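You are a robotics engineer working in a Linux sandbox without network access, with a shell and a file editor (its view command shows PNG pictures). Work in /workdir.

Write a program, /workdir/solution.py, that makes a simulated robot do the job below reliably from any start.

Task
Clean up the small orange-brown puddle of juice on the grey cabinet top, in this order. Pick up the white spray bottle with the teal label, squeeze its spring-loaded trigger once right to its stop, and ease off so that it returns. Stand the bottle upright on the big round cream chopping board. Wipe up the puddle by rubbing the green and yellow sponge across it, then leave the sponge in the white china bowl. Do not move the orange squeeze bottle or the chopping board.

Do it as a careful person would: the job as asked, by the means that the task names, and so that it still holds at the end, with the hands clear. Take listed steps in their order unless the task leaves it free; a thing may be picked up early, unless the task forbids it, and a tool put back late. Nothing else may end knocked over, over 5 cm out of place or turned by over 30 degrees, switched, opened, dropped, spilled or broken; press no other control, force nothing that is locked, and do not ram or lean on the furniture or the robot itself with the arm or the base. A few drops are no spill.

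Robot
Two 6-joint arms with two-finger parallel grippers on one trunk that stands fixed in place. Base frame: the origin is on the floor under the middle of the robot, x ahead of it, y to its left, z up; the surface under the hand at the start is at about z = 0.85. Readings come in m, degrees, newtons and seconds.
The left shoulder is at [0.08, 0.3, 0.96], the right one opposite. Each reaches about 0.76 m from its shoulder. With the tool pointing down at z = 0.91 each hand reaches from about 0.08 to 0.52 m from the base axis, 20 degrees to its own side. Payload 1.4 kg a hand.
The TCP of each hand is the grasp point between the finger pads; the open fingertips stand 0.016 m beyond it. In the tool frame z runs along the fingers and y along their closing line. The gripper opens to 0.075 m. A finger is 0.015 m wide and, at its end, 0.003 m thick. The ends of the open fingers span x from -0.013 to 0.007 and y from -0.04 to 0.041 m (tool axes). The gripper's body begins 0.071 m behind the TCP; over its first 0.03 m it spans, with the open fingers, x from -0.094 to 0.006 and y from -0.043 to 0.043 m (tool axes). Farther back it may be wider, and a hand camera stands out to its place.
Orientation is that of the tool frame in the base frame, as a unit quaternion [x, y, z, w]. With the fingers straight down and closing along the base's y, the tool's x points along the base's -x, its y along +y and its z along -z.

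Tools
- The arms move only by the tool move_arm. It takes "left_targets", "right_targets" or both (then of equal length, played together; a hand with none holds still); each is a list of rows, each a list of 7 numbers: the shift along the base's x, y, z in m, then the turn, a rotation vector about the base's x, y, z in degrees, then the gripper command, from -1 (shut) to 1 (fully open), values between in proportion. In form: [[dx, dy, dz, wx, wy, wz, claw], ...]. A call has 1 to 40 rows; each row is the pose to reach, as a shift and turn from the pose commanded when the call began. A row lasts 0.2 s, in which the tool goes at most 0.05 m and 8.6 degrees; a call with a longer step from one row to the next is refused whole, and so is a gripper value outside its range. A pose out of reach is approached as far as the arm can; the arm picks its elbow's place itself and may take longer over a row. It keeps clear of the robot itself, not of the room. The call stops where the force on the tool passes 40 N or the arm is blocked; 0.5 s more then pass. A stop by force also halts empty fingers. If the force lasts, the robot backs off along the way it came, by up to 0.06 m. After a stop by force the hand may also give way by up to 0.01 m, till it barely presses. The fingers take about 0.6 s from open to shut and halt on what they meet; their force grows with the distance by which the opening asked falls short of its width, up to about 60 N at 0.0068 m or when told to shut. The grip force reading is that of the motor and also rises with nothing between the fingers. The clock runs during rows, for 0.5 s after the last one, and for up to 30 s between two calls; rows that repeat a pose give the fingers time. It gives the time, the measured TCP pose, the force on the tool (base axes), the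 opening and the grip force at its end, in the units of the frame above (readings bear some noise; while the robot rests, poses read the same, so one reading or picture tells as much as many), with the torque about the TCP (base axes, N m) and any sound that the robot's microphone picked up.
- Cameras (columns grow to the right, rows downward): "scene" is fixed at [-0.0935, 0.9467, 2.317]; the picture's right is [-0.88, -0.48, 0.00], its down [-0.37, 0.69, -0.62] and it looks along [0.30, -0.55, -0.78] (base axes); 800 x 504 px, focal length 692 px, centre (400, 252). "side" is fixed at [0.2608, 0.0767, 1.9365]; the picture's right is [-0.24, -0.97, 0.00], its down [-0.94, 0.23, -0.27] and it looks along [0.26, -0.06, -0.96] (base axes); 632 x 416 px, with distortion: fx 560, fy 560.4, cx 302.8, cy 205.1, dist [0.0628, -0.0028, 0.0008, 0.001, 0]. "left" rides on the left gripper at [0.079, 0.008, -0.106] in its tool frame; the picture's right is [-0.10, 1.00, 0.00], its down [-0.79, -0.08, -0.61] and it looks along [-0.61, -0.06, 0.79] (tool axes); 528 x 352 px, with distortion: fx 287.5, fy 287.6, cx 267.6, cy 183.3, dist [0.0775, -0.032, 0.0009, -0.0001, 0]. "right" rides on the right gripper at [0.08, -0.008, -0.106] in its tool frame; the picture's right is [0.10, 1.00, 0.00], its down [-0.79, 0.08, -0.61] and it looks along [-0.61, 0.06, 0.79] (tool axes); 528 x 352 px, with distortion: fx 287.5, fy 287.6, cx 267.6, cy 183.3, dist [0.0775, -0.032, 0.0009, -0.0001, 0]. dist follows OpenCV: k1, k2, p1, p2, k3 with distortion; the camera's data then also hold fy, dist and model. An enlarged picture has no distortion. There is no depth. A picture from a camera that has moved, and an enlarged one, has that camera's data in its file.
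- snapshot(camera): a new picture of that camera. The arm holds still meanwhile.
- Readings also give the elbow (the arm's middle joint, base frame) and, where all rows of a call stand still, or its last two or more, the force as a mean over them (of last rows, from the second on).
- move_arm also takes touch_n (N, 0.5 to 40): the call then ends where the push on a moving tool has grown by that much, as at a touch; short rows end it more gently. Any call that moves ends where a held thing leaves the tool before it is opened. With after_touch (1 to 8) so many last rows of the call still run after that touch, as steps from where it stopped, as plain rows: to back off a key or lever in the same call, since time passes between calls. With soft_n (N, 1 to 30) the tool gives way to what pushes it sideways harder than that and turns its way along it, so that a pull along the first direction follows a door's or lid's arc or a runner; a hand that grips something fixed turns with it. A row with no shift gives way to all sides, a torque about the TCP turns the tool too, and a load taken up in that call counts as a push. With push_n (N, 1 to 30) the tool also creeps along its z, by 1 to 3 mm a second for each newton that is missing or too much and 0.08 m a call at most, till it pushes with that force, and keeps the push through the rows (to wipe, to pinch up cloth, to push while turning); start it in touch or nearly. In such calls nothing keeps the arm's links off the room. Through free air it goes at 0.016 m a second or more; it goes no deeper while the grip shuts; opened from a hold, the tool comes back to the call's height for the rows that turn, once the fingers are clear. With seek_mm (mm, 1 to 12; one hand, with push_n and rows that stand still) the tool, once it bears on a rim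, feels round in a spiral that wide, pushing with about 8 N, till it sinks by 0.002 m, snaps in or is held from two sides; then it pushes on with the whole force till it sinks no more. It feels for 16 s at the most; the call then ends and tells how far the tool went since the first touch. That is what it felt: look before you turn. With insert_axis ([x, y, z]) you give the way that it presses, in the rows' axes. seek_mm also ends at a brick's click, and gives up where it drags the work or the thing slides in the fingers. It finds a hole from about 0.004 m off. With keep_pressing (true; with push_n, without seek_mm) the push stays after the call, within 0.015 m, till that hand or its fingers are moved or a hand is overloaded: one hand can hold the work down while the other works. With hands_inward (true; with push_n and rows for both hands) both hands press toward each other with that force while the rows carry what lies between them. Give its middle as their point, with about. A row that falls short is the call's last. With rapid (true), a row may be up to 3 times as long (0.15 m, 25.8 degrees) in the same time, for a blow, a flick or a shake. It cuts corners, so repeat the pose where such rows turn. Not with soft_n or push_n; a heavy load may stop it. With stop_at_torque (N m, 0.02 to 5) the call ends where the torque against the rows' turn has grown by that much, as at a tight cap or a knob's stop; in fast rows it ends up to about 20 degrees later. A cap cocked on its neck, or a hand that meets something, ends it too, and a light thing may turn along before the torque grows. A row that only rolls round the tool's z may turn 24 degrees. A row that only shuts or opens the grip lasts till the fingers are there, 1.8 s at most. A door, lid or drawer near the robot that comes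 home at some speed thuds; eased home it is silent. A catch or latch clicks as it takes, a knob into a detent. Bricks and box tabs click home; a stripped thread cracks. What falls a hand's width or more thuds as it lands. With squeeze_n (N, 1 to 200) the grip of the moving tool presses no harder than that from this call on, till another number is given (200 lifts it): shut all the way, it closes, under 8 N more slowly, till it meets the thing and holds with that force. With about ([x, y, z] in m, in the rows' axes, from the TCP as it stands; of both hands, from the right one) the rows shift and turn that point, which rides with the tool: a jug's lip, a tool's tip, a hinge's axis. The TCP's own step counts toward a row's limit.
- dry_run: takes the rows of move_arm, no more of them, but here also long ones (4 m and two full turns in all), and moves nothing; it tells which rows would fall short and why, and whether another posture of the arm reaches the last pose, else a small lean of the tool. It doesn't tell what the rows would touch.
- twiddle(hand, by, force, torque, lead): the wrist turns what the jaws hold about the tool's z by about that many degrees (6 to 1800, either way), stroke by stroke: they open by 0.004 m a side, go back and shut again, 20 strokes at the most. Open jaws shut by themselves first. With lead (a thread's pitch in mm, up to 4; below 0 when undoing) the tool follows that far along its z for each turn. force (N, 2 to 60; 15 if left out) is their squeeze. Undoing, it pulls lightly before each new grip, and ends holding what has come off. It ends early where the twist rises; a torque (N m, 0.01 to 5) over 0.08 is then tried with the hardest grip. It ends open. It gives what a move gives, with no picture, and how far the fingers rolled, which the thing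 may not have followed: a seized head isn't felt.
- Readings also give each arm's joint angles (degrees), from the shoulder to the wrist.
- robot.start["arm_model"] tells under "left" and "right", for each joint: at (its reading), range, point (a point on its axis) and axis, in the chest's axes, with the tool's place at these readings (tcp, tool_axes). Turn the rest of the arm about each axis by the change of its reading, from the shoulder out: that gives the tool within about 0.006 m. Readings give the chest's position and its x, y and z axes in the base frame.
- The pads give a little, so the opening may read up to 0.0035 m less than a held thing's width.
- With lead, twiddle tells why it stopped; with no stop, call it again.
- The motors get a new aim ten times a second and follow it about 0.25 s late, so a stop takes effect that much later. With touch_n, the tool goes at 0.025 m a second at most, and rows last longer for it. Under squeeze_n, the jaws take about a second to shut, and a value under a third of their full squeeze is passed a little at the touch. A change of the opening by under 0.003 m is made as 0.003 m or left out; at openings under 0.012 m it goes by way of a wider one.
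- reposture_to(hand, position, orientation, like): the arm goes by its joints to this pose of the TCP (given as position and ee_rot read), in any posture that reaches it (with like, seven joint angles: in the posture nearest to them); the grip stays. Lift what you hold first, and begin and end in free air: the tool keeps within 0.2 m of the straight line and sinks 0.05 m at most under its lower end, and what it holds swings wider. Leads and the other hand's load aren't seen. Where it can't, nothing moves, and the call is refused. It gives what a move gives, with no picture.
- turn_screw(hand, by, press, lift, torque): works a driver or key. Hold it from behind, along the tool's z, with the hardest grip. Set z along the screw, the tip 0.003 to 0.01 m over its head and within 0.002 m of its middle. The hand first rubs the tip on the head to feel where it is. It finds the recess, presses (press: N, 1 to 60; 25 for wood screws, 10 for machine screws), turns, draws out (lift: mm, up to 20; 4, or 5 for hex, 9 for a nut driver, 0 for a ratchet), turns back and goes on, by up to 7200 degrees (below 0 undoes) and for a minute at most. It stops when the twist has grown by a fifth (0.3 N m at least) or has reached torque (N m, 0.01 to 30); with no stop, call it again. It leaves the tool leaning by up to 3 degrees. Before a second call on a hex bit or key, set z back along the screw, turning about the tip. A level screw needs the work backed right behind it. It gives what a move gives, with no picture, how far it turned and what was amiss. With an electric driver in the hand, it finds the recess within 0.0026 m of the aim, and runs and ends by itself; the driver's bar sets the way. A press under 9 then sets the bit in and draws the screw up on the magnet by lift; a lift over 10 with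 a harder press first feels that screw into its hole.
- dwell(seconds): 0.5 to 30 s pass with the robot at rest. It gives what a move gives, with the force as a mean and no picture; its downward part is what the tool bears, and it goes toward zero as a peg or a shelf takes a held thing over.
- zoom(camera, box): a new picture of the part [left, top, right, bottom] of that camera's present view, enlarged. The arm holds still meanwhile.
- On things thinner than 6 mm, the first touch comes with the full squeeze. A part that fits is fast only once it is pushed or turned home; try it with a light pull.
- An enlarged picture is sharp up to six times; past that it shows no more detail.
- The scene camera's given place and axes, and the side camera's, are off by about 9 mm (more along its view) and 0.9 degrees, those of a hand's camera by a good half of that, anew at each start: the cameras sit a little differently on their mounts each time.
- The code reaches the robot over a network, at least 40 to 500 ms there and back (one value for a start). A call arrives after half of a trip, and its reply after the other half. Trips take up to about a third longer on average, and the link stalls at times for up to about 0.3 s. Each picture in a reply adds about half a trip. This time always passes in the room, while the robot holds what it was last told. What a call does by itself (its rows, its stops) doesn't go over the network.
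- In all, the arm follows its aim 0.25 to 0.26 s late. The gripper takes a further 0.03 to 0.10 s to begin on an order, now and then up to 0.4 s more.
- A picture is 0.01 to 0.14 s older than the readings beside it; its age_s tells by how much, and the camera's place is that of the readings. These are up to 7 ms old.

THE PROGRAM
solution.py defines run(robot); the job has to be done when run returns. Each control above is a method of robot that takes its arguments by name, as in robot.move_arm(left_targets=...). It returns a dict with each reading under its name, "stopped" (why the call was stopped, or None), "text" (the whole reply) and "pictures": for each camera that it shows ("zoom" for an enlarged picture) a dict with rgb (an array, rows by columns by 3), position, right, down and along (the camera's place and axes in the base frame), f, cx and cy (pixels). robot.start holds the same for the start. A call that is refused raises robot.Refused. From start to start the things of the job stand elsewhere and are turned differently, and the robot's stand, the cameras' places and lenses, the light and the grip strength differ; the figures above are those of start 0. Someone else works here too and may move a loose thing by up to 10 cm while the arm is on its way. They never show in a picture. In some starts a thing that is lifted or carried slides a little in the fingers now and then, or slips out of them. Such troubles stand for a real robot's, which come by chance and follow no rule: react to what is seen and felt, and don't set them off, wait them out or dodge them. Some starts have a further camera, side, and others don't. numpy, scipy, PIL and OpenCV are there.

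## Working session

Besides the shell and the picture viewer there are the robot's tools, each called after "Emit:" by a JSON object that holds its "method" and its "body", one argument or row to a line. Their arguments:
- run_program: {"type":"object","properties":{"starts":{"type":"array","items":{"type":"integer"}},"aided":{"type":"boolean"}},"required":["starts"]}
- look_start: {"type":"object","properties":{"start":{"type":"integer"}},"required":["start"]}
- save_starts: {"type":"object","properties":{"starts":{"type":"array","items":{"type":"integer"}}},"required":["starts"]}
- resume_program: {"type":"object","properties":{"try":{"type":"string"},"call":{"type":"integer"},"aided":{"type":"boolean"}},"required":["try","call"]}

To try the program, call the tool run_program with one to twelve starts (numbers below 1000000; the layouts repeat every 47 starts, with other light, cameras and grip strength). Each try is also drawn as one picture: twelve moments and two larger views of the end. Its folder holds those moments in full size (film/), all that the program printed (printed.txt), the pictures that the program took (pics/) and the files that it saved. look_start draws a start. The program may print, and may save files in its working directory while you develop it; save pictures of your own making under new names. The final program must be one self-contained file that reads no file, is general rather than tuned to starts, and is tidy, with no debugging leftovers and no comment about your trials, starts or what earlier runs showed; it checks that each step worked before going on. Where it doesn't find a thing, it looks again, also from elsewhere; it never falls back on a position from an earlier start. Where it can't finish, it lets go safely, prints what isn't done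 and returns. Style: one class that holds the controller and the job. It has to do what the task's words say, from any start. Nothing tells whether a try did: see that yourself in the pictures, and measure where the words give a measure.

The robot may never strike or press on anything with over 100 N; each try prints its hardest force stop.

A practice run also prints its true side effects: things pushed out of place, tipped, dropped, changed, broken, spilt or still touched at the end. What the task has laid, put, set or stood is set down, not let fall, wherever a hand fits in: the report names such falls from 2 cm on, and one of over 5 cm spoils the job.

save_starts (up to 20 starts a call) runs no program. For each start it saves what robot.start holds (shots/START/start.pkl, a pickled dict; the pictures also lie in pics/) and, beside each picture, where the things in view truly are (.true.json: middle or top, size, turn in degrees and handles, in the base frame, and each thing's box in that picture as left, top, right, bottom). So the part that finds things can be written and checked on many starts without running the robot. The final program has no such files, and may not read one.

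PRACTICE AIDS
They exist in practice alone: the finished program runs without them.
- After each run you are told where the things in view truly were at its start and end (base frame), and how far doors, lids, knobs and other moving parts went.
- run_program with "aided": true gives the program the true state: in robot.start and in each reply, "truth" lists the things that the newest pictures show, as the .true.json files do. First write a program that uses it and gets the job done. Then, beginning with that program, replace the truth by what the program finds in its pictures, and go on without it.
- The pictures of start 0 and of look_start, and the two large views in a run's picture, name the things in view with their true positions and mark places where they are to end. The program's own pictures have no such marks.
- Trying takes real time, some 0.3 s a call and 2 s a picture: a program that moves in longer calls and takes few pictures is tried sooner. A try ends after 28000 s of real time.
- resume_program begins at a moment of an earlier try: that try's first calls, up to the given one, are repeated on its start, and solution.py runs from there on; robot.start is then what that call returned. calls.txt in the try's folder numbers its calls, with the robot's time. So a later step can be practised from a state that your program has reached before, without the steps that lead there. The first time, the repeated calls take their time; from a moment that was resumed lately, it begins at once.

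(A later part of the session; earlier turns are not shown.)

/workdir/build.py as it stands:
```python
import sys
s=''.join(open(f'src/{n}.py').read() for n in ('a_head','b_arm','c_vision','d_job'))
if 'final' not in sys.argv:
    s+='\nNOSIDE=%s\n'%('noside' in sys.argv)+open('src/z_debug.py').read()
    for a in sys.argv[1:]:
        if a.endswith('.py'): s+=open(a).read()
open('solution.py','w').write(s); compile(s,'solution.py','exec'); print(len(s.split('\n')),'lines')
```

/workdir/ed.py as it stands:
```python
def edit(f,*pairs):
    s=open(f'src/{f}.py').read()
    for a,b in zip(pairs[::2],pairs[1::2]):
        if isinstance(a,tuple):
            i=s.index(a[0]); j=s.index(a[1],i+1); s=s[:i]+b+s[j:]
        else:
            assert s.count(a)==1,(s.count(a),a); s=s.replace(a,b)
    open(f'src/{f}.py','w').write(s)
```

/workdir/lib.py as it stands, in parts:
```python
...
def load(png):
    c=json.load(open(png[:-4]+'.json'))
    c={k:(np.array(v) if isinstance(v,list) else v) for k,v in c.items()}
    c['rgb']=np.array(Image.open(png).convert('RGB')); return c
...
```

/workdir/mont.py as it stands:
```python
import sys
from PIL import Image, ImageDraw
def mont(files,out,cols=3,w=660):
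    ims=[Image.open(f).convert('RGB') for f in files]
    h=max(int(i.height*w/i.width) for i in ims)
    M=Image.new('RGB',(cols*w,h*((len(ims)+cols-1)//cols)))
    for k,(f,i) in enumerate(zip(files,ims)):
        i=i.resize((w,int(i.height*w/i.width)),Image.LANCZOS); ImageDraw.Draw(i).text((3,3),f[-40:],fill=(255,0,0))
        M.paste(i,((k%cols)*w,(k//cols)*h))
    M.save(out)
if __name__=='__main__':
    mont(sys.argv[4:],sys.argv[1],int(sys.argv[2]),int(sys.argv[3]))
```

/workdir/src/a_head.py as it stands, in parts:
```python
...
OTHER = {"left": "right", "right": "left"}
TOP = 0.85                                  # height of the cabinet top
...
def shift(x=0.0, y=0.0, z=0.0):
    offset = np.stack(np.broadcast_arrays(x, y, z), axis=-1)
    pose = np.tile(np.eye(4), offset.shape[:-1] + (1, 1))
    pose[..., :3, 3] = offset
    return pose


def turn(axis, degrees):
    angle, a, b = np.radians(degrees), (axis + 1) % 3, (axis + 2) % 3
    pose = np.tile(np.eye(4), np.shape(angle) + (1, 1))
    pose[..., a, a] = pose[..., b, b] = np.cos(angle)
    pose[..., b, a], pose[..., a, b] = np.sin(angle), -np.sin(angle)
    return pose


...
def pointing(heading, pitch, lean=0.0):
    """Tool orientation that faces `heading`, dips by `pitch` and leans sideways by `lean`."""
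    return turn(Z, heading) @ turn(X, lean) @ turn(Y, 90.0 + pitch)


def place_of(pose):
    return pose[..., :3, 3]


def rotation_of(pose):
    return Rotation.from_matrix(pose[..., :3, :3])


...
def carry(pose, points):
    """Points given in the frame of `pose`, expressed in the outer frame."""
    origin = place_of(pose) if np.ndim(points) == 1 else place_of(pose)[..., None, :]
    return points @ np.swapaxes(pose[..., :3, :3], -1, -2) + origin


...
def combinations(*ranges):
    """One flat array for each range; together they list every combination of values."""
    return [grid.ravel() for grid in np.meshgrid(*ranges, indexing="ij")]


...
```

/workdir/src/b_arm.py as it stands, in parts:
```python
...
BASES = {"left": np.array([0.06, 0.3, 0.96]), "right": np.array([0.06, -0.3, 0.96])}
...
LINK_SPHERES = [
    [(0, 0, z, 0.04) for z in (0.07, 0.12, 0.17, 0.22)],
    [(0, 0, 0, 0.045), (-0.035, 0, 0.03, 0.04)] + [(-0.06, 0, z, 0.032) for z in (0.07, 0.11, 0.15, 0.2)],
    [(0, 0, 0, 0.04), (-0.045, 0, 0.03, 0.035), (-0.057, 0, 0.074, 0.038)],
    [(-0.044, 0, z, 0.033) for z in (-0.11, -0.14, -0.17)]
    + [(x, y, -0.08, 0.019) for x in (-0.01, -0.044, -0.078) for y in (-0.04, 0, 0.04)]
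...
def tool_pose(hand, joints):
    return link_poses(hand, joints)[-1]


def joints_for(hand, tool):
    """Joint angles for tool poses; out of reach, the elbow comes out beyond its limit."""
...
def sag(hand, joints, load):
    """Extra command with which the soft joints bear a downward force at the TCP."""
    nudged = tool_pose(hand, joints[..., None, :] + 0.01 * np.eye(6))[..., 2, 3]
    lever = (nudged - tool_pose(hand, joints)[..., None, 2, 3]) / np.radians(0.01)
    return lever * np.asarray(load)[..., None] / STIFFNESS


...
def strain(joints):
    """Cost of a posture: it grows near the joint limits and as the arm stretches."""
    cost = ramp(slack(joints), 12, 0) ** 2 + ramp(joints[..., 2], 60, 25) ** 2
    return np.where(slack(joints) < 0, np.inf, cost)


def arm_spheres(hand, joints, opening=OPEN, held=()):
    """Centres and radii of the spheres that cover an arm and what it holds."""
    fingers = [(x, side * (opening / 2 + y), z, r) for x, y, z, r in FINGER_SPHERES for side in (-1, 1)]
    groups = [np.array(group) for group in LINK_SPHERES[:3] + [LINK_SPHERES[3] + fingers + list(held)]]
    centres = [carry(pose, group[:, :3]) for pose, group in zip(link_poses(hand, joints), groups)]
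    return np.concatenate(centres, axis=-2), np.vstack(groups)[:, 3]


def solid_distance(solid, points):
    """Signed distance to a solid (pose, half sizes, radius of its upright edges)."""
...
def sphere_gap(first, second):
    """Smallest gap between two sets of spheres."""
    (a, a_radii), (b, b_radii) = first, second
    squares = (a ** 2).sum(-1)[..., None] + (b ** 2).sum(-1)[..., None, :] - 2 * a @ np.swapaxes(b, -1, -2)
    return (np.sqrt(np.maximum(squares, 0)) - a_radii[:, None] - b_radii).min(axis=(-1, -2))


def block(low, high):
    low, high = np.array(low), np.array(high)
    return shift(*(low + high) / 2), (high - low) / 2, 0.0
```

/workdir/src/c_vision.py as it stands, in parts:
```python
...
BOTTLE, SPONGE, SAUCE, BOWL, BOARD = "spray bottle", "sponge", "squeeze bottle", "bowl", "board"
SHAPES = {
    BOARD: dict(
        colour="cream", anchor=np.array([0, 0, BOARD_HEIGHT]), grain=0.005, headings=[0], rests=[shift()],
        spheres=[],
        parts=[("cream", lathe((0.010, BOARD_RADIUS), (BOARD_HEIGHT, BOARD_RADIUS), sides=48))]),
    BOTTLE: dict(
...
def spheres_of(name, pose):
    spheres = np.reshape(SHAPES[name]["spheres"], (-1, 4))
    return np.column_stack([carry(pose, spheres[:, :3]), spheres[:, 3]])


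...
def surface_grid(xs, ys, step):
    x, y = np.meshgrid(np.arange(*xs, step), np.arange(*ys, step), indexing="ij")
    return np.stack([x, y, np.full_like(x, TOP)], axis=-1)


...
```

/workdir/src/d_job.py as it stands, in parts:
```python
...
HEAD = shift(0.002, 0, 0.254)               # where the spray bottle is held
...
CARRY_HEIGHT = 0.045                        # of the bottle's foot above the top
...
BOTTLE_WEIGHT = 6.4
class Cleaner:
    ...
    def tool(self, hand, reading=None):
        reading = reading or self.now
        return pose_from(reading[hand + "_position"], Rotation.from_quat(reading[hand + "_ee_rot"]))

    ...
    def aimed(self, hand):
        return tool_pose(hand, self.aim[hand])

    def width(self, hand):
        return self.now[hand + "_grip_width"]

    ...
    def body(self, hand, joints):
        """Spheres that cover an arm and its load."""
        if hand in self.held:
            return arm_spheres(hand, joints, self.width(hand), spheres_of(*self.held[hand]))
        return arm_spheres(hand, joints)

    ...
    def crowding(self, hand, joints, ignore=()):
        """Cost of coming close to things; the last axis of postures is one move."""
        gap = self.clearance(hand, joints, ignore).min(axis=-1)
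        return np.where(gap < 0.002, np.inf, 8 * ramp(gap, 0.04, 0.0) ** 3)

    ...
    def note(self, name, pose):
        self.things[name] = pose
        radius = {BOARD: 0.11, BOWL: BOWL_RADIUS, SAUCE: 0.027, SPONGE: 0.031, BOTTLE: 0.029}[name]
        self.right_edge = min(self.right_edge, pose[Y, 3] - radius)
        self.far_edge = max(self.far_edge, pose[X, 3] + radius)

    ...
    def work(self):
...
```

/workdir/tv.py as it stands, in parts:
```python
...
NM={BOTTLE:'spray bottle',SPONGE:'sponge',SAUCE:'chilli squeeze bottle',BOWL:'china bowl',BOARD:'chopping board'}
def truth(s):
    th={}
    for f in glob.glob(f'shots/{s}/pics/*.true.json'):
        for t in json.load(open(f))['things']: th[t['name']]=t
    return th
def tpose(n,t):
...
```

```bash
cd /workdir && cat > sim.py <<'E'
"""Kinematic harness: perfect perception and tracking. usage: sim.py [move] [v] starts"""
exec(open('tv.py').read().split("if __name__")[0])
exec(open('src/d_job.py').read())
import traceback
VERB='v' in sys.argv; MOVE='move' in sys.argv
RAD={BOARD:.178,BOWL:.079,SAUCE:.027,SPONGE:.047,BOTTLE:.05}
def world(s):
    d=pickle.load(open(f'shots/{s%30}/start.pkl','rb')); th=truth(s%30); things={n:tpose(n,th[NM[n]]) for n in SHAPES}
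    dr=np.array(th['cabinet drawer']['centre']); g=surface_grid((-.04,.04),(-.04,.04),.003).reshape(-1,3)
    pud=g[np.hypot(g[:,0]/.03,g[:,1]/.036)<1]+(dr[0]-.038,dr[1]-.314,0); what=''
    if s>=30:
        r=np.random.default_rng(s)
        for _ in range(999):
            n=[BOTTLE,SPONGE,BOWL,BOTTLE,SPONGE][r.integers(5)]; a=r.uniform(0,6.28); p=shift(*r.uniform(.04,.1)*np.array([np.cos(a),np.sin(a)]))@things[n]@turn(Z,r.uniform(-25,25))
            x,y=place_of(p)[:2]-dr[:2]
            if -.12+RAD[n]<x<.28-RAD[n] and y>-.63+RAD[n] and all(norm((place_of(p)-place_of(q))[:2])>RAD[n]+RAD[k]+.01 for k,q in things.items() if k!=n) and norm(place_of(p)[:2]-pud.mean(0)[:2])>.035+RAD[n]:
                what=f'{n} {np.round(place_of(p)[:2],2)}'; things[n]=p; break
    return d,things,pud,dr,what
class Fake:
    class Refused(Exception): pass
class Sim(Cleaner):
    def __init__(s,st):
        d,s.W,s.P,s.dr,s.what=world(st); r=Fake(); r.start=d; super().__init__(r); s.now=dict(d,text='',stopped=None); s.ev=[]; s.gap=(1,''); s.phase=''; s.wiped=np.zeros(len(s.P),bool)
    def send(s,hand,poses,**o):
        s.command[hand]=poses[-1]; T=s.aimed(hand); s.now[hand+'_position']=place_of(T); s.now[hand+'_ee_rot']=rotation_of(T).as_quat(); s.now['text']=''
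        if s.opening[hand]>0: s.now[hand+'_grip_width']=s.opening[hand]
        elif hand not in s.held:
            s.now[hand+'_grip_width']=.05 if OTHER[hand] in s.held else .024 if o.get('squeeze_n',0)>100 else .037
        return True
    def follow(s,hand,path,load=None,**o):
        path=np.array(path); c,r=s.body(hand,path)
        for n in (SAUCE,BOWL):
            sp=spheres_of(n,s.W[n]); g=sphere_gap(arm_spheres(hand,path,s.width(hand)) if n==BOWL else (c,r),(sp[:,:3],sp[:,3])).min()+(.01 if n==BOWL else 0)
            if s.phase: s.gap=min(s.gap,(g,n[:3]+'@'+s.phase))
        if hand in s.held and s.held[hand][0]==SPONGE:
            for p in tool_pose(hand,path)@s.held[hand][1]:
                q=np.abs(carry(inv(p),s.P)); s.wiped|=(q[:,0]<.04)&(q[:,1]<.02)&(q[:,2]<.0165)
        return super().follow(hand,path,load,**o)
    def survey(s,views):
        s.things=dict(s.W)
    def fixed_view(s,*a): return None
    def overview(s,*a): return None
    def calibrate(s,h): pass
    def look(s,*names):
        for n in names: s.note(n,s.W[n])
        return []
    def locate_bottle(s): s.look(*SHAPES)
    def locate_puddle(s): s.puddle=s.P
    def sight_of(s,hand,name,expected,reach): return expected
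    def regrip_check(s,*a): pass
    def release(s,hand,*a):
        n=s.held.get(hand,[None])[0]; super().release(hand,*a)
        if n: s.W[n]=s.things[n]
    def juice_left(s): return s.P[~s.wiped] if (~s.wiped).sum()>3 else s.P[:0]
    def sponge_is_in_bowl(s): return norm((place_of(s.W[SPONGE])-place_of(s.W[BOWL]))[:2])<.04
def wrap(n,tag):
    f=getattr(Cleaner,n)
    def w(s,*a,**k):
        if tag: s.phase=tag; s.ev.append(tag+(a[0][0] if isinstance(a[0],str) else ''))
        r=f(s,*a,**k)
        if n=='sponge_grasps' and r[1] is not None: s.ev.append('(%.1f p%.0f)'%(r[0],np.degrees(np.arcsin(-r[1][2,2]))))
        if n=='head_grasps': s.ev.append('(%.1f)'%r[0])
        return r
    setattr(Sim,n,w)
for n,t in dict(pick_bottle='PB',squeeze_trigger='SQ',stand_on_board='ST',pick_sponge='PS',wipe='W',put_in_bowl='IB',sponge_grasps='',head_grasps='',move_sponge='MS').items():
    if hasattr(Cleaner,n): wrap(n,t)
if __name__=='__main__':
  _p=print
  for st in [k for a in sys.argv[1:] if a[0].isdigit() for k in (range(*map(int,a.split(':'))) if ':' in a else [int(a)])]:
    s=Sim(st); out=[]; print=lambda *a: out.append(' '.join(map(str,a))); t0=time.time()
    try: s.work()
    except Exception: out.append(traceback.format_exc()[-500:])
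    off=norm((place_of(s.W[BOTTLE])-place_of(s.W[BOARD]))[:2])
    if 'q' not in sys.argv or s.to_do or s.gap[0]<.008: _p(st,s.what,' '.join(s.ev),'gap %.3f %s'%s.gap,'off %.2f'%off,'%.0fs'%(time.time()-t0),'' if not s.to_do else 'FAIL '+out[0],flush=True)
E
(python sim.py 0:15 > v/s1.txt & python sim.py 15:30 > v/s2.txt; wait); cat v/s1.txt v/s2.txt
```

```text
0  PB (3.4) (2.7) SQr STr PSr (0.2 p50) Wr IBr gap 0.019 bow@IB off 0.07 1s 
1  PB (inf) (0.1) SQr STr PSr (0.2 p50) Wr IBr gap 0.022 bow@IB off 0.03 1s 
2  PB (1.7) (2.3) SQl STl PSr (2.7 p61) Wr IBr gap 0.021 bow@IB off 0.00 1s 
3  PB (4.7) (2.6) SQr STr PSr (0.4 p50) Wr IBr gap 0.021 bow@IB off 0.01 1s 
4  PB (4.6) (1.0) SQr STr PSr (0.5 p38) Wr IBr gap 0.014 bow@IB off 0.06 1s 
5  PB (5.3) (0.8) SQr STr PSr (0.2 p50) Wr IBr gap 0.017 bow@IB off 0.06 1s 
6  PB (4.8) (1.1) SQr STr PSr (0.2 p44) Wr IBr gap 0.020 bow@IB off 0.08 1s 
7  PB (inf) (0.7) SQr STr PSr (0.6 p61) Wr IBr gap 0.023 bow@IB off 0.06 1s 
8  PB (inf) (0.3) SQr STr PSr (0.2 p44) Wr IBr gap 0.019 bow@IB off 0.06 1s 
9  PB (0.8) (0.8) SQl STl PSr (2.6 p54) Wr IBr gap 0.014 squ@PS off 0.00 1s 
10  PB (1.4) (2.8) SQl STl PSr (0.2 p50) Wr IBr gap 0.018 bow@IB off 0.00 1s 
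11  PB (0.8) (0.0) SQr STr PSr (2.4 p38) Wr IBr gap 0.022 bow@IB off 0.05 1s 
12  PB (2.9) (0.2) SQr STr PSr (4.6 p78) Wr IBr gap 0.019 squ@PS off 0.05 1s 
13  PB (2.3) (0.6) SQr STr PSr (0.2 p50) Wr IBr gap 0.022 bow@IB off 0.06 1s 
14  PB (3.5) (1.3) SQr STr PSr (4.9 p38) Wr IBr gap 0.008 squ@PS off 0.08 2s 
15  PB (6.6) (0.7) SQr STr PSr (1.7 p67) Wr IBr gap 0.019 squ@IB off 0.06 1s 
16  PB (0.6) (0.0) SQr STr PSr (0.4 p50) Wr IBr gap 0.020 bow@IB off 0.03 1s 
17  PB (3.2) (3.2) SQr STr PSr (1.4 p78) Wr IBr gap 0.023 bow@IB off 0.06 1s 
18  PB (inf) (2.1) SQr STr PSr (4.7 p70) Wr gap 0.014 squ@PS off 0.09 0s FAIL Stopping: the puddle is out of reach
19  PB (inf) (3.5) SQr STr PSr (2.4 p73) Wr gap 0.020 squ@PS off 0.04 1s FAIL Stopping: the puddle is out of reach
20  PB (0.9) (2.1) SQl STl PSr (0.5 p50) Wr IBr gap 0.019 bow@IB off 0.00 1s 
21  PB (2.0) (1.2) SQr STr PSr (0.2 p50) Wr IBr gap 0.022 bow@IB off 0.08 1s 
22  PB (2.7) (2.5) SQr STr PSr (0.6 p56) Wr IBr gap 0.022 bow@IB off 0.07 1s 
23  PB (1.7) (1.0) SQr STr PSr (0.2 p50) Wr IBr gap 0.019 bow@IB off 0.03 1s 
24  PB (1.9) (0.1) SQr STr PSr (0.6 p56) Wr IBr gap 0.019 bow@IB off 0.04 1s 
25  PB (3.1) (6.3) SQl STl PSr (2.0 p44) Wr IBr gap 0.016 squ@PS off 0.00 1s 
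26  PB (4.7) (0.9) SQr STr PSr (3.1 p60) Wr IBr gap 0.023 bow@IB off 0.07 1s 
27  PB (0.2) (1.2) SQl STl PSr (0.2 p44) Wr IBr gap 0.020 bow@IB off 0.00 1s 
28  PB (0.8) (0.4) SQr STr PSr (1.3 p56) Wr IBr gap 0.022 bow@IB off 0.04 1s 
29  PB (inf) (0.6) SQr STr PSr (0.2 p50) Wr IBr gap 0.022 bow@IB off 0.03 1s 
```

```bash
cd /workdir && (python sim.py q 30:150 > v/s1.txt & python sim.py q 150:270 > v/s2.txt; wait); cat v/s1.txt v/s2.txt | cut -c1-220
```

```text
49 spray bottle [ 0.64 -0.11] PB (1.3) (0.8) SQr STr PSr (2.4 p73) Wr gap 0.020 squ@PS off 0.05 1s FAIL Stopping: the puddle is out of reach
74 spray bottle [ 0.77 -0.07] PB (inf) (inf) gap 1.000  off 0.35 0s FAIL Stopping: the spray bottle is out of reach
78 bowl [ 0.77 -0.31] PB (inf) (2.1) SQr STr PSr (3.2 p65) Wr IBr gap 0.006 bow@IB off 0.09 1s 
79 spray bottle [ 0.78 -0.03] PB (inf) (inf) gap 1.000  off 0.26 0s FAIL Stopping: the spray bottle is out of reach
108 sponge [ 0.57 -0.17] PB (inf) (2.1) SQr STr PSr (2.7 p74) Wr gap 0.034 bow@PS off 0.09 0s FAIL Stopping: the puddle is out of reach
109 spray bottle [ 0.65 -0.15] PB (inf) (0.3) SQr STr PSr (2.4 p73) Wr gap 0.020 squ@PS off 0.05 1s FAIL Stopping: the puddle is out of reach
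151 spray bottle [ 0.78 -0.14] PB (inf) (inf) gap 1.000  off 0.31 0s FAIL Stopping: the spray bottle is out of reach
169 bowl [ 0.73 -0.27] PB (inf) (3.5) SQr STr PSr (2.4 p73) Wr gap 0.020 squ@PS off 0.04 1s FAIL Stopping: the puddle is out of reach
194 bowl [ 0.8  -0.24] PB (3.5) (1.3) SQr STr PSr (4.9 p38) Wr IBr gap -0.006 bow@IB off 0.08 1s 
199 spray bottle [ 0.74 -0.1 ] PB (inf) (2.7) SQr STr PSr (2.4 p73) Wr gap 0.020 squ@PS off 0.04 1s FAIL Stopping: the puddle is out of reach
228 spray bottle [ 0.77 -0.03] PB (inf) (inf) gap 1.000  off 0.24 0s FAIL Stopping: the spray bottle is out of reach
258 bowl [ 0.76 -0.31] PB (inf) (2.1) SQr STr PSr (3.2 p65) Wr IBr gap -0.001 bow@IB off 0.09 1s 
259 bowl [ 0.68 -0.24] PB (inf) (3.5) SQr STr PSr (2.4 p65) Wr gap 0.023 squ@PS off 0.04 1s FAIL Stopping: the puddle is out of reach
```

```bash
cd /workdir && cat > e1.py <<'E'
from ed import edit
edit('b_arm',
 '''FINGER_SPHERES = [''','''FROM_WRIST = slice(len(LINK_SPHERES[0]) + len(LINK_SPHERES[1]), None)
FINGER_SPHERES = [''')
edit('d_job',
 '''            gap = (np.minimum(gap, centres[..., Z] - TOP + 0.04 * ("top" in ignore)) - radii).min(axis=-1)
''','''            gap[:, FROM_WRIST] = np.minimum(gap, solid_distance(TRUNK, centres))[:, FROM_WRIST]
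            gap = (np.minimum(gap, centres[..., Z] - TOP + 0.04 * ("top" in ignore)) - radii).min(axis=-1)
''',
 'BACK = np.array(','TRUNK = block((-1, -1, 0), (0.115, 1, 1.0))\nBACK = np.array(',
 '''        return all(self.send(hand, np.array(poses[first:first + 40]), **options)
                   for first in range(1, len(poses), 40))
''','''        if all(self.send(hand, np.array(poses[first:first + 40]), **options) for first in range(1, len(poses), 40)):
            return True
        if self.now["stopped"] and self.load[hand] > 0:
            # The command is left where the tool was at the stop, and the load has pulled it down since.
            passed = tool_pose(hand, path)
            self.command[hand] = passed[norm((place_of(passed) - place_of(self.tool(hand)))[:, :2], axis=1).argmin()]
        return False
''',
 ('        end, skew, pitch = combinations((0, 180), range(-45, 46, 5)','        usable = np.isfinite(cost)\n        cost[usable] += self.crowding(hand, joints[usable], (BOTTLE'),
'''        end, skew, pitch, short = combinations((0, 180), range(-45, 46, 5), (-20, -14, -8, -4, 0, 4, 8, 12, 16, 22),
                                               (0.0, 0.01, 0.02))
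        spots = HEAD @ turn(Z, end) @ shift(-short)
        grasps = spots @ pointing(skew, pitch)
        tools = bottle @ grasps
        joints = joints_for(hand, np.stack([tools @ shift(z=-0.12), tools @ shift(z=-0.06), tools,
                                            shift(z=CARRY_HEIGHT) @ tools], axis=1))
        cost = strain(joints).max(axis=1) + strain(joints[:, -1] + sag(hand, joints[:, -1], BOTTLE_WEIGHT))
        cost += (skew / np.where(end, 18, 22)) ** 2 + ((pitch - 10) / 18) ** 2 + short / 0.006
        reach = 0.705 - 0.0035 * pitch
        cost += 2 * ramp(norm((place_of(self.things[BOARD]) - BASES[hand])[:2]) - reach, 0.04, 0.11) ** 2
''',
 'HEAD @ pointing(end[best], pitch[best])','spots[best] @ pointing(0, pitch[best])',
 '''        cost += (along / 0.02) ** 2 + steep / 2
        order = np.argsort(cost)[:min(2500, np.isfinite(cost).sum())]
        if not len(order):
            return np.inf, None, None
''','''        cost += (along / 0.02) ** 2 + steep / 2
        order = cheapest(cost, 2500)
        if not len(order):
            return np.inf, None, None
        outward = (self.puddle.mean(axis=0) - BASES[hand]) * (1, 1, 0)
        beyond = shift(*self.puddle.mean(axis=0) + 0.045 * outward / norm(outward) + (0, 0, 0.015))
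        wiping = joints_for(hand, beyond @ turn(Z, np.arange(0, 360, 20))[:, None] @ grasps[order])
        cost[order] += np.minimum(strain(wiping).min(axis=0), 5)
''',
 ('        for heading, scale in product(range(0, 360, 15), (1.0, 0.6)):','            frame = shift('),
 '        for heading, scale, tip in product(range(0, 360, 15), (1.0, 0.6), (0, 10, 20)):\n',
 '''            joints = joints_for(hand, shift(*outward.T) @ poses @ inv(in_tool))
            cost = strain(joints).max() + np.abs(joints[0] - self.aim[hand]).max() / 150 + 4 * (1 - scale)
''','''            joints = joints_for(hand, shift(*outward.T) @ poses @ inv(in_tool) @ turn(Y, -tip))
            cost = strain(joints).max() + np.abs(joints[0] - self.aim[hand]).max() / 150 + 4 * (1 - scale) + tip / 4
''',
 'order = np.argsort(cost)[:min(400, np.isfinite(cost).sum())]','order = cheapest(cost, 400)',
 'order = np.argsort(cost)[:min(300, np.isfinite(cost).sum())]','order = cheapest(cost, 300)',
 'poses[order[np.argsort(cost)][:np.isfinite(cost).sum()]]','poses[order[cheapest(cost)]]',
 'for index in order[np.argsort(cost[order])] if np.isfinite(cost[index])]','for index in order[cheapest(cost[order])]]',
 '''        order = np.argsort(cost)[:min(2500, np.isfinite(cost).sum())]
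        rim =''','''        order = cheapest(cost, 2500)
        rim =''')
edit('a_head','def ramp(','''def cheapest(cost, count=None):
    """Indices of the lowest finite costs, in rising order."""
    return np.argsort(cost)[:np.isfinite(cost).sum()][:count]


def ramp(''')
E
python e1.py && (python sim.py q 0:135 > v/s1.txt & python sim.py q 135:270 > v/s2.txt; wait); cat v/s1.txt v/s2.txt | cut -c1-220; python sim.py 0 3 12 17 18 19 25
```

```text
79 spray bottle [ 0.78 -0.03] PB (inf) (inf) gap 1.000  off 0.26 0s FAIL Stopping: the spray bottle is out of reach
194 bowl [ 0.8  -0.24] PB (3.4) (1.3) SQr STr PSr (4.9 p38) Wr IBr gap -0.006 bow@IB off 0.08 2s 
0  PB (3.4) (2.7) SQr STr PSr (0.2 p50) Wr IBr gap 0.019 bow@IB off 0.07 2s 
3  PB (4.3) (2.6) SQr STr PSr (0.4 p50) Wr IBr gap 0.021 bow@IB off 0.01 1s 
12  PB (2.9) (0.2) SQr STr PSr (4.7 p78) Wr IBr gap 0.019 squ@PS off 0.05 1s 
17  PB (2.9) (3.2) SQl STl PSr (1.7 p73) Wr IBr gap 0.023 bow@IB off 0.00 1s 
18  PB (inf) (2.1) SQr STr PSr (4.9 p54) Wr IBr gap 0.015 bow@IB off 0.09 1s 
19  PB (3.4) (3.5) SQl STl PSr (2.7 p54) Wr IBr gap 0.017 squ@PS off 0.00 1s 
25  PB (3.1) (6.3) SQl STl PSr (2.0 p44) Wr IBr gap 0.016 squ@PS off 0.00 1s 
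```

```bash
cd /workdir && python build.py
```

```text
1528 lines
```

Emit:
{"method": "run_program", "body": {
  "starts": [11,18,19,12,14,17,25,26],
  "aided": true
}}

```text
start 11: the program ran to its end; ended at 183 s after 110 calls; force stops 0; side effects: none; picture: runs/013_start11/film.png
truly, at the start (base frame, m): spray bottle middle [0.601, -0.107, 0.985], turned 178.0 degrees; spray bottle trigger middle [0.638, -0.108, 1.075], turned to -0.0 degrees (shut 0.0, open 20.0); chopping board middle [0.586, 0.195, 0.858], turned -84.0 degrees; sponge middle [0.47, -0.235, 0.866]; china bowl middle [0.605, -0.23, 0.878], turned -90.0 degrees; chilli squeeze bottle middle [0.54, -0.355, 0.955], turned -107.0 degrees; cabinet drawer middle [0.499, 0.233, 0.688], slid to 0.0 (shut 0.0, open 0.26); freezer door middle [0.287, -0.665, 1.005], turned to 0.0 degrees (shut 0.0, open 110.0); sink scraper middle [0.578, 0.496, 0.859], turned -88.0 degrees; spice jar middle [0.465, -0.446, 1.278], turned -115.0 degrees; spice jar middle [0.413, -0.478, 1.28], turned -118.0 degrees; tall cabinet door middle [0.394, -0.171, 0.466], turned to 0.0 degrees (shut 0.0, open 88.0)
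truly, at the end (base frame, m): spray bottle middle [0.57, 0.186, 1.001], turned -142.0 degrees; spray bottle trigger middle [0.598, 0.208, 1.092], turned to -0.0 degrees (shut 0.0, open 20.0); chopping board middle [0.586, 0.195, 0.858], turned -84.0 degrees; sponge middle [0.603, -0.232, 0.877]; china bowl middle [0.605, -0.23, 0.878], turned -90.0 degrees; chilli squeeze bottle middle [0.54, -0.355, 0.955], turned -107.0 degrees; spice jar middle [0.465, -0.446, 1.278], turned -115.0 degrees; spice jar middle [0.413, -0.478, 1.28], turned -118.0 degrees; spice jar lid middle [0.465, -0.446, 1.323], turned -115.0 degrees; spice jar lid middle [0.413, -0.478, 1.327], turned -118.0 degrees; spice jar middle [0.52, -0.483, 1.284], turned -110.0 degrees; cabinet drawer middle [0.499, 0.233, 0.688], slid to 0.0 (shut 0.0, open 0.26); sink scraper middle [0.578, 0.496, 0.859], turned -88.0 degrees; freezer door middle [0.287, -0.665, 1.005], turned to 0.0 degrees (shut 0.0, open 110.0); spice jar lid middle [0.472, -0.522, 1.327], turned -120.0 degrees; spice jar lid middle [0.52, -0.483, 1.335], turned -110.0 degrees
truly, parts that move: spray bottle trigger turns from 0 (shut) to 20 (open) degrees: -0 at the start, -0 to 20 on the way, -0 at the end; cabinet drawer slides from 0 (shut) to 260 (open) mm: 0 at the start, 0 to 0 on the way, 0 at the end; freezer door turns from 0 (shut) to 110 (open) degrees: 0 at the start, 0 to 0 on the way, 0 at the end; tall cabinet door turns from 0 (shut) to 88 (open) degrees: 0 at the start, 0 to 0 on the way, 0 at the end
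The job is done.

start 18: the program ran to its end; ended at 159 s after 89 calls; force stops 0; side effects: none; picture: runs/013_start18/film.png
truly, at the start (base frame, m): spray bottle middle [0.69, -0.091, 0.985], turned 45.0 degrees; spray bottle trigger middle [0.664, -0.116, 1.075], turned to -0.0 degrees (shut 0.0, open 20.0); chopping board middle [0.701, 0.207, 0.858], turned 80.0 degrees; sponge middle [0.565, -0.21, 0.866]; china bowl middle [0.699, -0.253, 0.878], turned -177.0 degrees; chilli squeeze bottle middle [0.522, -0.31, 0.956], turned -159.0 degrees; cabinet drawer middle [0.599, 0.233, 0.688], slid to 0.0 (shut 0.0, open 0.26); sink scraper middle [0.678, 0.496, 0.859], turned -88.0 degrees; freezer door middle [0.387, -0.665, 1.005], turned to 0.0 degrees (shut 0.0, open 110.0)
truly, at the end (base frame, m): spray bottle middle [0.63, 0.142, 1.001], turned 39.0 degrees; spray bottle trigger middle [0.601, 0.119, 1.091], turned to -0.0 degrees (shut 0.0, open 20.0); chopping board middle [0.701, 0.207, 0.858], turned 80.0 degrees; sponge middle [0.702, -0.253, 0.875]; china bowl middle [0.699, -0.253, 0.878], turned -177.0 degrees; chilli squeeze bottle middle [0.522, -0.31, 0.956], turned -159.0 degrees; spice jar middle [0.513, -0.478, 1.28], turned -118.0 degrees; spice jar middle [0.565, -0.446, 1.278], turned -115.0 degrees; spice jar lid middle [0.513, -0.478, 1.327], turned -118.0 degrees; spice jar middle [0.492, -0.54, 1.278], turned -132.0 degrees; spice jar lid middle [0.565, -0.446, 1.323], turned -115.0 degrees
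truly, parts that move: spray bottle trigger turns from 0 (shut) to 20 (open) degrees: -0 at the start, -0 to 20 on the way, -0 at the end; cabinet drawer slides from 0 (shut) to 260 (open) mm: 0 at the start, 0 to 0 on the way, 0 at the end; freezer door turns from 0 (shut) to 110 (open) degrees: 0 at the start, 0 to 0 on the way, 0 at the end; tall cabinet door turns from 0 (shut) to 88 (open) degrees: 0 at the start, 0 to 0 on the way, 0 at the end
The job is done.

start 19: the program ran to its end; ended at 187 s after 94 calls; force stops 0; side effects: none; picture: runs/013_start19/film.png
truly, at the start (base frame, m): spray bottle middle [0.697, -0.077, 0.985], turned 129.0 degrees; spray bottle trigger middle [0.72, -0.105, 1.075], turned to -0.0 degrees (shut 0.0, open 20.0); chopping board middle [0.635, 0.185, 0.858], turned -90.0 degrees; sponge middle [0.529, -0.207, 0.867]; china bowl middle [0.713, -0.32, 0.878], turned 90.0 degrees; chilli squeeze bottle middle [0.52, -0.304, 0.956], turned -86.0 degrees; cabinet drawer middle [0.599, 0.233, 0.688], slid to 0.0 (shut 0.0, open 0.26); sink scraper middle [0.678, 0.496, 0.859], turned -88.0 degrees; freezer door middle [0.387, -0.665, 1.005], turned to 0.0 degrees (shut 0.0, open 110.0)
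truly, at the end (base frame, m): spray bottle middle [0.644, 0.189, 1.001], turned 133.0 degrees; spray bottle trigger middle [0.669, 0.162, 1.091], turned to -0.0 degrees (shut 0.0, open 20.0); chopping board middle [0.635, 0.185, 0.858], turned -90.0 degrees; sponge middle [0.711, -0.316, 0.876]; china bowl middle [0.708, -0.316, 0.878], turned 98.0 degrees; chilli squeeze bottle middle [0.52, -0.304, 0.956], turned -86.0 degrees; spice jar middle [0.513, -0.478, 1.28], turned -118.0 degrees; spice jar middle [0.565, -0.446, 1.278], turned -115.0 degrees; spice jar lid middle [0.513, -0.478, 1.327], turned -118.0 degrees; spice jar middle [0.492, -0.54, 1.278], turned -132.0 degrees; spice jar lid middle [0.565, -0.446, 1.323], turned -115.0 degrees
truly, parts that move: spray bottle trigger turns from 0 (shut) to 20 (open) degrees: -0 at the start, -0 to 20 on the way, -0 at the end; cabinet drawer slides from 0 (shut) to 260 (open) mm: 0 at the start, 0 to 0 on the way, 0 at the end; freezer door turns from 0 (shut) to 110 (open) degrees: 0 at the start, 0 to 0 on the way, 0 at the end; tall cabinet door turns from 0 (shut) to 88 (open) degrees: 0 at the start, 0 to 0 on the way, 0 at the end
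The job is done.

start 12: the program ran to its end; ended at 169 s after 86 calls; force stops 0; side effects: none; picture: runs/013_start12/film.png
truly, at the start (base frame, m): spray bottle middle [0.655, -0.08, 0.985], turned 11.0 degrees; spray bottle trigger middle [0.619, -0.088, 1.075], turned to -0.0 degrees (shut 0.0, open 20.0); chopping board middle [0.593, 0.223, 0.858], turned -163.0 degrees; sponge middle [0.53, -0.238, 0.866]; china bowl middle [0.73, -0.282, 0.878], turned 68.0 degrees; chilli squeeze bottle middle [0.467, -0.359, 0.956], turned 5.0 degrees; cabinet drawer middle [0.549, 0.233, 0.688], slid to 0.0 (shut 0.0, open 0.26); sink scraper middle [0.628, 0.496, 0.859], turned -88.0 degrees; freezer door middle [0.337, -0.665, 1.005], turned to 0.0 degrees (shut 0.0, open 110.0)
truly, at the end (base frame, m): spray bottle middle [0.558, 0.183, 1.001], turned 40.0 degrees; spray bottle trigger middle [0.53, 0.159, 1.092], turned to -0.0 degrees (shut 0.0, open 20.0); chopping board middle [0.593, 0.223, 0.858], turned -163.0 degrees; sponge middle [0.733, -0.281, 0.876]; china bowl middle [0.73, -0.282, 0.878], turned 68.0 degrees; chilli squeeze bottle middle [0.467, -0.359, 0.956], turned 5.0 degrees; spice jar middle [0.463, -0.478, 1.28], turned -118.0 degrees; spice jar middle [0.515, -0.446, 1.278], turned -115.0 degrees; spice jar lid middle [0.463, -0.478, 1.327], turned -118.0 degrees; spice jar lid middle [0.515, -0.446, 1.323], turned -115.0 degrees; spice jar middle [0.442, -0.54, 1.278], turned -132.0 degrees; spice jar middle [0.522, -0.522, 1.28], turned -120.0 degrees; spice jar middle [0.57, -0.483, 1.284], turned -110.0 degrees; freezer door middle [0.337, -0.665, 1.005], turned to 0.0 degrees (shut 0.0, open 110.0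)
truly, parts that move: spray bottle trigger turns from 0 (shut) to 20 (open) degrees: -0 at the start, -0 to 20 on the way, -0 at the end; cabinet drawer slides from 0 (shut) to 260 (open) mm: 0 at the start, 0 to 0 on the way, 0 at the end; freezer door turns from 0 (shut) to 110 (open) degrees: 0 at the start, 0 to 0 on the way, 0 at the end; tall cabinet door turns from 0 (shut) to 88 (open) degrees: 0 at the start, 0 to 0 on the way, 0 at the end
The job is done.

start 14: the program ran to its end; ended at 183 s after 93 calls; force stops 0; side effects: none; picture: runs/013_start14/film.png
truly, at the start (base frame, m): spray bottle middle [0.695, -0.046, 0.985], turned -168.0 degrees; spray bottle trigger middle [0.731, -0.038, 1.075], turned to -0.0 degrees (shut 0.0, open 20.0); chopping board middle [0.636, 0.255, 0.858], turned -78.0 degrees; sponge middle [0.532, -0.175, 0.867]; china bowl middle [0.738, -0.22, 0.878], turned 108.0 degrees; chilli squeeze bottle middle [0.532, -0.257, 0.956], turned 174.0 degrees; cabinet drawer middle [0.599, 0.283, 0.688], slid to 0.0 (shut 0.0, open 0.26); sink scraper middle [0.678, 0.546, 0.859], turned -88.0 degrees; freezer door middle [0.387, -0.615, 1.005], turned to 0.0 degrees (shut 0.0, open 110.0); tall cabinet door middle [0.494, -0.121, 0.466], turned to 0.0 degrees (shut 0.0, open 88.0)
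truly, at the end (base frame, m): spray bottle middle [0.589, 0.187, 1.001], turned -138.0 degrees; spray bottle trigger middle [0.616, 0.211, 1.092], turned to -0.0 degrees (shut 0.0, open 20.0); chopping board middle [0.636, 0.255, 0.858], turned -78.0 degrees; sponge middle [0.735, -0.206, 0.875]; china bowl middle [0.733, -0.207, 0.878], turned 97.0 degrees; chilli squeeze bottle middle [0.532, -0.257, 0.956], turned 174.0 degrees; spice jar middle [0.513, -0.428, 1.28], turned -118.0 degrees; spice jar middle [0.565, -0.396, 1.278], turned -115.0 degrees; freezer door middle [0.387, -0.615, 1.005], turned to 0.0 degrees (shut 0.0, open 110.0); spice jar middle [0.492, -0.49, 1.278], turned -132.0 degrees; spice jar lid middle [0.513, -0.428, 1.327], turned -118.0 degrees; spice jar lid middle [0.565, -0.396, 1.323], turned -115.0 degrees; spice jar lid middle [0.492, -0.49, 1.323], turned -132.0 degrees; spice jar middle [0.572, -0.472, 1.28], turned -120.0 degrees
truly, parts that move: spray bottle trigger turns from 0 (shut) to 20 (open) degrees: -0 at the start, -0 to 20 on the way, -0 at the end; cabinet drawer slides from 0 (shut) to 260 (open) mm: 0 at the start, 0 to 0 on the way, 0 at the end; freezer door turns from 0 (shut) to 110 (open) degrees: 0 at the start, 0 to 0 on the way, 0 at the end; tall cabinet door turns from 0 (shut) to 88 (open) degrees: 0 at the start, 0 to 0 on the way, 0 at the end
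The job is done.

start 17: the program ran to its end; ended at 165 s after 106 calls; force stops 0; side effects: none; picture: runs/013_start17/film.png
truly, at the start (base frame, m): spray bottle middle [0.649, -0.125, 0.985], turned -63.0 degrees; spray bottle trigger middle [0.632, -0.092, 1.075], turned to -0.0 degrees (shut 0.0, open 20.0); chopping board middle [0.677, 0.193, 0.858], turned 94.0 degrees; sponge middle [0.507, -0.254, 0.866]; china bowl middle [0.684, -0.355, 0.878], turned 78.0 degrees; chilli squeeze bottle middle [0.485, -0.407, 0.956], turned 82.0 degrees; cabinet drawer middle [0.549, 0.183, 0.688], slid to 0.0 (shut 0.0, open 0.26); sink scraper middle [0.628, 0.446, 0.859], turned -88.0 degrees; dish soap bottle middle [0.782, 0.482, 0.957], turned -40.0 degrees; tall cabinet door middle [0.444, -0.221, 0.466], turned to 0.0 degrees (shut 0.0, open 88.0); freezer door middle [0.337, -0.715, 1.005], turned to 0.0 degrees (shut 0.0, open 110.0)
truly, at the end (base frame, m): spray bottle middle [0.675, 0.18, 1.001], turned -49.0 degrees; spray bottle trigger middle [0.651, 0.208, 1.092], turned to -0.0 degrees (shut 0.0, open 20.0); chopping board middle [0.677, 0.193, 0.858], turned 94.0 degrees; sponge middle [0.686, -0.358, 0.876]; china bowl middle [0.684, -0.355, 0.878], turned 79.0 degrees; chilli squeeze bottle middle [0.485, -0.407, 0.956], turned 82.0 degrees; spice jar middle [0.463, -0.528, 1.28], turned -118.0 degrees; spice jar middle [0.515, -0.496, 1.278], turned -115.0 degrees; spice jar lid middle [0.515, -0.496, 1.323], turned -115.0 degrees; spice jar lid middle [0.463, -0.528, 1.327], turned -118.0 degrees; sink scraper middle [0.628, 0.446, 0.859], turned -88.0 degrees
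truly, parts that move: spray bottle trigger turns from 0 (shut) to 20 (open) degrees: -0 at the start, -0 to 20 on the way, -0 at the end; cabinet drawer slides from 0 (shut) to 260 (open) mm: 0 at the start, 0 to 0 on the way, 0 at the end; tall cabinet door turns from 0 (shut) to 88 (open) degrees: 0 at the start, 0 to 0 on the way, 0 at the end; freezer door turns from 0 (shut) to 110 (open) degrees: 0 at the start, 0 to 0 on the way, 0 at the end; sink tap knob turns from 0 (shut) to 120 (open) degrees: 0 at the start, 0 to 0 on the way, 0 at the end
The job is done.

start 25: the program ran to its end; ended at 159 s after 92 calls; force stops 0; side effects: none; picture: runs/013_start25/film.png
truly, at the start (base frame, m): spray bottle middle [0.647, -0.064, 0.985], turned 89.0 degrees; spray bottle trigger middle [0.646, -0.101, 1.075], turned to -0.0 degrees (shut 0.0, open 20.0); chopping board middle [0.602, 0.278, 0.858], turned -102.0 degrees; sponge middle [0.478, -0.21, 0.867]; china bowl middle [0.65, -0.223, 0.878], turned 84.0 degrees; chilli squeeze bottle middle [0.463, -0.303, 0.956], turned -16.0 degrees; cabinet drawer middle [0.549, 0.283, 0.688], slid to 0.0 (shut 0.0, open 0.26); sink scraper middle [0.628, 0.546, 0.859], turned -88.0 degrees; freezer door middle [0.337, -0.615, 1.005], turned to 0.0 degrees (shut 0.0, open 110.0)
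truly, at the end (base frame, m): spray bottle middle [0.601, 0.279, 1.001], turned 149.0 degrees; spray bottle trigger middle [0.633, 0.26, 1.092], turned to -0.0 degrees (shut 0.0, open 20.0); chopping board middle [0.602, 0.278, 0.858], turned -102.0 degrees; sponge middle [0.65, -0.221, 0.878]; china bowl middle [0.65, -0.223, 0.878], turned 84.0 degrees; chilli squeeze bottle middle [0.463, -0.303, 0.956], turned -16.0 degrees; spice jar middle [0.463, -0.428, 1.28], turned -118.0 degrees; spice jar middle [0.515, -0.396, 1.278], turned -115.0 degrees; spice jar lid middle [0.463, -0.428, 1.327], turned -118.0 degrees; spice jar middle [0.442, -0.49, 1.278], turned -132.0 degrees; spice jar lid middle [0.515, -0.396, 1.323], turned -115.0 degrees; freezer door middle [0.337, -0.615, 1.005], turned to 0.0 degrees (shut 0.0, open 110.0); spice jar middle [0.57, -0.433, 1.284], turned -110.0 degrees; spice jar lid middle [0.522, -0.472, 1.327], turned -120.0 degrees; cabinet drawer middle [0.549, 0.283, 0.688], slid to 0.0 (shut 0.0, open 0.26); spice jar lid middle [0.57, -0.433, 1.335], turned -110.0 degrees
truly, parts that move: spray bottle trigger turns from 0 (shut) to 20 (open) degrees: -0 at the start, -0 to 20 on the way, -0 at the end; cabinet drawer slides from 0 (shut) to 260 (open) mm: 0 at the start, 0 to 0 on the way, 0 at the end; freezer door turns from 0 (shut) to 110 (open) degrees: 0 at the start, 0 to 0 on the way, 0 at the end; sink tap knob turns from 0 (shut) to 120 (open) degrees: 0 at the start, 0 to 0 on the way, 0 at the end; tall cabinet door turns from 0 (shut) to 88 (open) degrees: 0 at the start, 0 to 0 on the way, 0 at the end
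The job is done.

start 26: the program ran to its end; ended at 169 s after 92 calls; force stops 0; side effects: none; picture: runs/013_start26/film.png
truly, at the start (base frame, m): spray bottle middle [0.632, -0.057, 0.985], turned -134.0 degrees; spray bottle trigger middle [0.657, -0.031, 1.075], turned to -0.0 degrees (shut 0.0, open 20.0); chopping board middle [0.643, 0.228, 0.858], turned 176.0 degrees; sponge middle [0.479, -0.198, 0.867]; china bowl middle [0.722, -0.281, 0.878], turned 59.0 degrees; chilli squeeze bottle middle [0.492, -0.315, 0.956], turned 46.0 degrees; cabinet drawer middle [0.549, 0.233, 0.688], slid to 0.0 (shut 0.0, open 0.26); sink scraper middle [0.628, 0.496, 0.859], turned -88.0 degrees; freezer door middle [0.337, -0.665, 1.005], turned to 0.0 degrees (shut 0.0, open 110.0)
truly, at the end (base frame, m): spray bottle middle [0.587, 0.184, 1.001], turned -138.0 degrees; spray bottle trigger middle [0.614, 0.209, 1.092], turned to -0.0 degrees (shut 0.0, open 20.0); chopping board middle [0.643, 0.228, 0.858], turned 176.0 degrees; sponge middle [0.726, -0.284, 0.876]; china bowl middle [0.722, -0.281, 0.878], turned 59.0 degrees; chilli squeeze bottle middle [0.492, -0.315, 0.956], turned 46.0 degrees; spice jar middle [0.463, -0.478, 1.28], turned -118.0 degrees; spice jar middle [0.515, -0.446, 1.278], turned -115.0 degrees; spice jar lid middle [0.463, -0.478, 1.327], turned -118.0 degrees; spice jar lid middle [0.515, -0.446, 1.323], turned -115.0 degrees; spice jar middle [0.442, -0.54, 1.278], turned -132.0 degrees; spice jar middle [0.522, -0.522, 1.28], turned -120.0 degrees; spice jar middle [0.57, -0.483, 1.284], turned -110.0 degrees; freezer door middle [0.337, -0.665, 1.005], turned to 0.0 degrees (shut 0.0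, open 110.0)
truly, parts that move: spray bottle trigger turns from 0 (shut) to 20 (open) degrees: -0 at the start, -0 to 20 on the way, -0 at the end; cabinet drawer slides from 0 (shut) to 260 (open) mm: 0 at the start, 0 to 0 on the way, 0 at the end; freezer door turns from 0 (shut) to 110 (open) degrees: 0 at the start, 0 to 0 on the way, 0 at the end; sink tap knob turns from 0 (shut) to 120 (open) degrees: 0 at the start, 0 to 0 on the way, 0 at the end; tall cabinet door turns from 0 (shut) to 88 (open) degrees: 0 at the start, 0 to 0 on the way, 0 at the end
The job is done.
```

```bash
cd /workdir && for s in 14 19; do grep -A22 "> put_in_bowl" runs/013_start$s/log.txt | grep -v "travel" | sed 's/ dq \[[^]]*\]//; s/  */ /g' | cut -c1-150; done; ls runs/013_start14/film; cat > ends.py <<'E'
import sys,glob
from mont import mont
fs=[]
for r in sorted(glob.glob(f'runs/{sys.argv[1]}*')):
    n=[int(l.split()[0]) for l in open(r+'/log.txt') if 'juice_left' in l]
    z=sorted(glob.glob(r+'/pics/*zoom*.png')); calls=[l.split() for l in open(r+'/calls.txt')]
    if n: k=sum(1 for c in calls if c[0].isdigit() and int(c[0])<=n[-1] and 'zoom' in c[-1]); fs.append(z[k-2])
mont(fs,'v/a.png',4,450)
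E
python ends.py 013
```

```text
 79 > put_in_bowl right
 80 < spot squeeze bottle = (0.4572,<0.5219 -0.2546 0.8500 o -0 0 0>) TRUE [0.532, -0.257, 0.956] yaw 174.0 tilt 1 
 80 < spot bowl = (0.8454,<0.7329 -0.2138 0.8500 o -3 0 0>) TRUE [0.738, -0.22, 0.878] yaw 108.0 tilt 0 
 81 < spot squeeze bottle = (0.6385,<0.5268 -0.2587 0.8500 o -1 0 0>) TRUE [0.532, -0.257, 0.956] yaw 174.0 tilt 1 
 81 route gaps 0.036 0.027 0.027 0.1s
 82 . 164.4 r 20 <0.7196 -0.2083 0.9664 t -20 28 -4> e [ 0 0 -1] F9 lag3 w 0.0337 9.6 
 83 < spot bowl = (0.3162,<0.5271 0.3242 0.8500 o -5 0 0>) TRUE [0.738, -0.22, 0.878] yaw 108.0 tilt 0 
 84 < spot bowl = (0.2409,<0.5306 0.2869 0.8500 o 0 0 0>) TRUE [0.738, -0.22, 0.878] yaw 108.0 tilt 0 
 85 . 168.5 r 10 <0.7257 -0.2066 0.9073 t -21 26 -3> e [6 2 5] F14 lag16 w 0.0335 9.0 
 85 > release right [-0.882 -0.076 -0.466] 0.065
 86 . 170.8 r 2 <0.7275 -0.2057 0.9089 t -21 25 -2> e [8 2 6] F8 lag19 w 0.0463 5.8 ["right hand out of reach, approached as far as the arm can: row 1
 87 . 172.2 r 2 <0.7277 -0.2061 0.9104 t -21 25 -2> e [0 0 1] F0 lag2 w 0.0751 0.1 
 88 . 174.2 r 6 <0.7139 -0.2091 0.9513 t -20 26 -3> e [-10 -2 -22] F8 lag31 w 0.0751 0.1 
 88 < release = None 
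 88 < put_in_bowl = None 
 88 route gaps 0.027 0.023 0.023 0.3s
 89 . 180.7 r 27 <0.2863 -0.2266 1.0430 t 18 28 -0> e [-10 -3 -16] F3 lag15 w 0.0751 0.0 
 90 . 181.8 r 2 <0.2987 -0.2229 1.0575 t 18 29 -0> e [ 3 0 -2] F4 lag3 w 0.0751 0.1 
 91 < spot bowl = (0.5619,<0.7277 -0.2008 0.8500 o -3 0 0>) TRUE [0.733, -0.207, 0.878] yaw 97.0 tilt 0 
 82 > put_in_bowl right
 83 < spot squeeze bottle = (0.8607,<0.5159 -0.3019 0.8500 o -2 0 0>) TRUE [0.52, -0.304, 0.956] yaw -86.0 tilt 0 
 83 < spot bowl = (0.7255,<0.7076 -0.3193 0.8500 o -3 0 0>) TRUE [0.713, -0.32, 0.878] yaw 90.0 tilt 0 
 83 route gaps 0.036 0.028 0.028 0.1s
 84 . 171.4 r 17 <0.6985 -0.3069 0.9738 t -47 25 4> e [0 0 1] F13 lag5 w 0.0336 8.4 
 85 < spot bowl = (0.5424,<0.7065 -0.3208 0.8500 o -1 0 0>) TRUE [0.713, -0.32, 0.878] yaw 90.0 tilt 0 
 86 < spot bowl = (0.237,<0.5545 0.2496 0.8500 o -1 0 0>) TRUE [0.713, -0.32, 0.878] yaw 90.0 tilt 0 
 87 . 175.7 r 10 <0.7001 -0.3061 0.9091 t -47 24 5> e [2 1 1] F3 lag11 w 0.0336 8.9 
 87 > release right [-0.905 0.071 -0.419] 0.065
 88 . 177.1 r 2 <0.6994 -0.3064 0.9077 t -47 24 4> e [1 0 0] F4 lag9 w 0.0485 4.7 
 89 . 178.6 r 2 <0.7025 -0.3068 0.9091 t -47 24 5> e [4 0 1] F8 lag12 w 0.0744 0.0 
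 90 . 180.6 r 6 <0.6991 -0.3067 0.9799 t -47 24 5> e [1 0 7] F13 lag9 w 0.0744 0.1 
 90 < release = None 
 90 < put_in_bowl = None 
 90 route gaps 0.058 0.034 0.034 0.0s
 91 . 185.2 r 19 <0.2950 -0.2230 1.0586 t 18 28 -0> e [-1 0 -1] F4 lag3 w 0.0744 0.0 
 92 < spot bowl = (0.2538,<0.5116 0.1226 0.8500 o -7 0 0>) TRUE [0.708, -0.316, 0.878] yaw 98.0 tilt 0 
 93 < spot bowl = (0.591,<0.7037 -0.3103 0.8500 o 1 0 0>) TRUE [0.708, -0.316, 0.878] yaw 98.0 tilt 0 
 94 < sponge_is_in_bowl = True 
00_0s.png
01_21s.png
02_40s.png
03_53s.png
04_65s.png
05_77s.png
06_95s.png
07_106s.png
08_121s.png
09_143s.png
10_164s.png
11_183s.png
```

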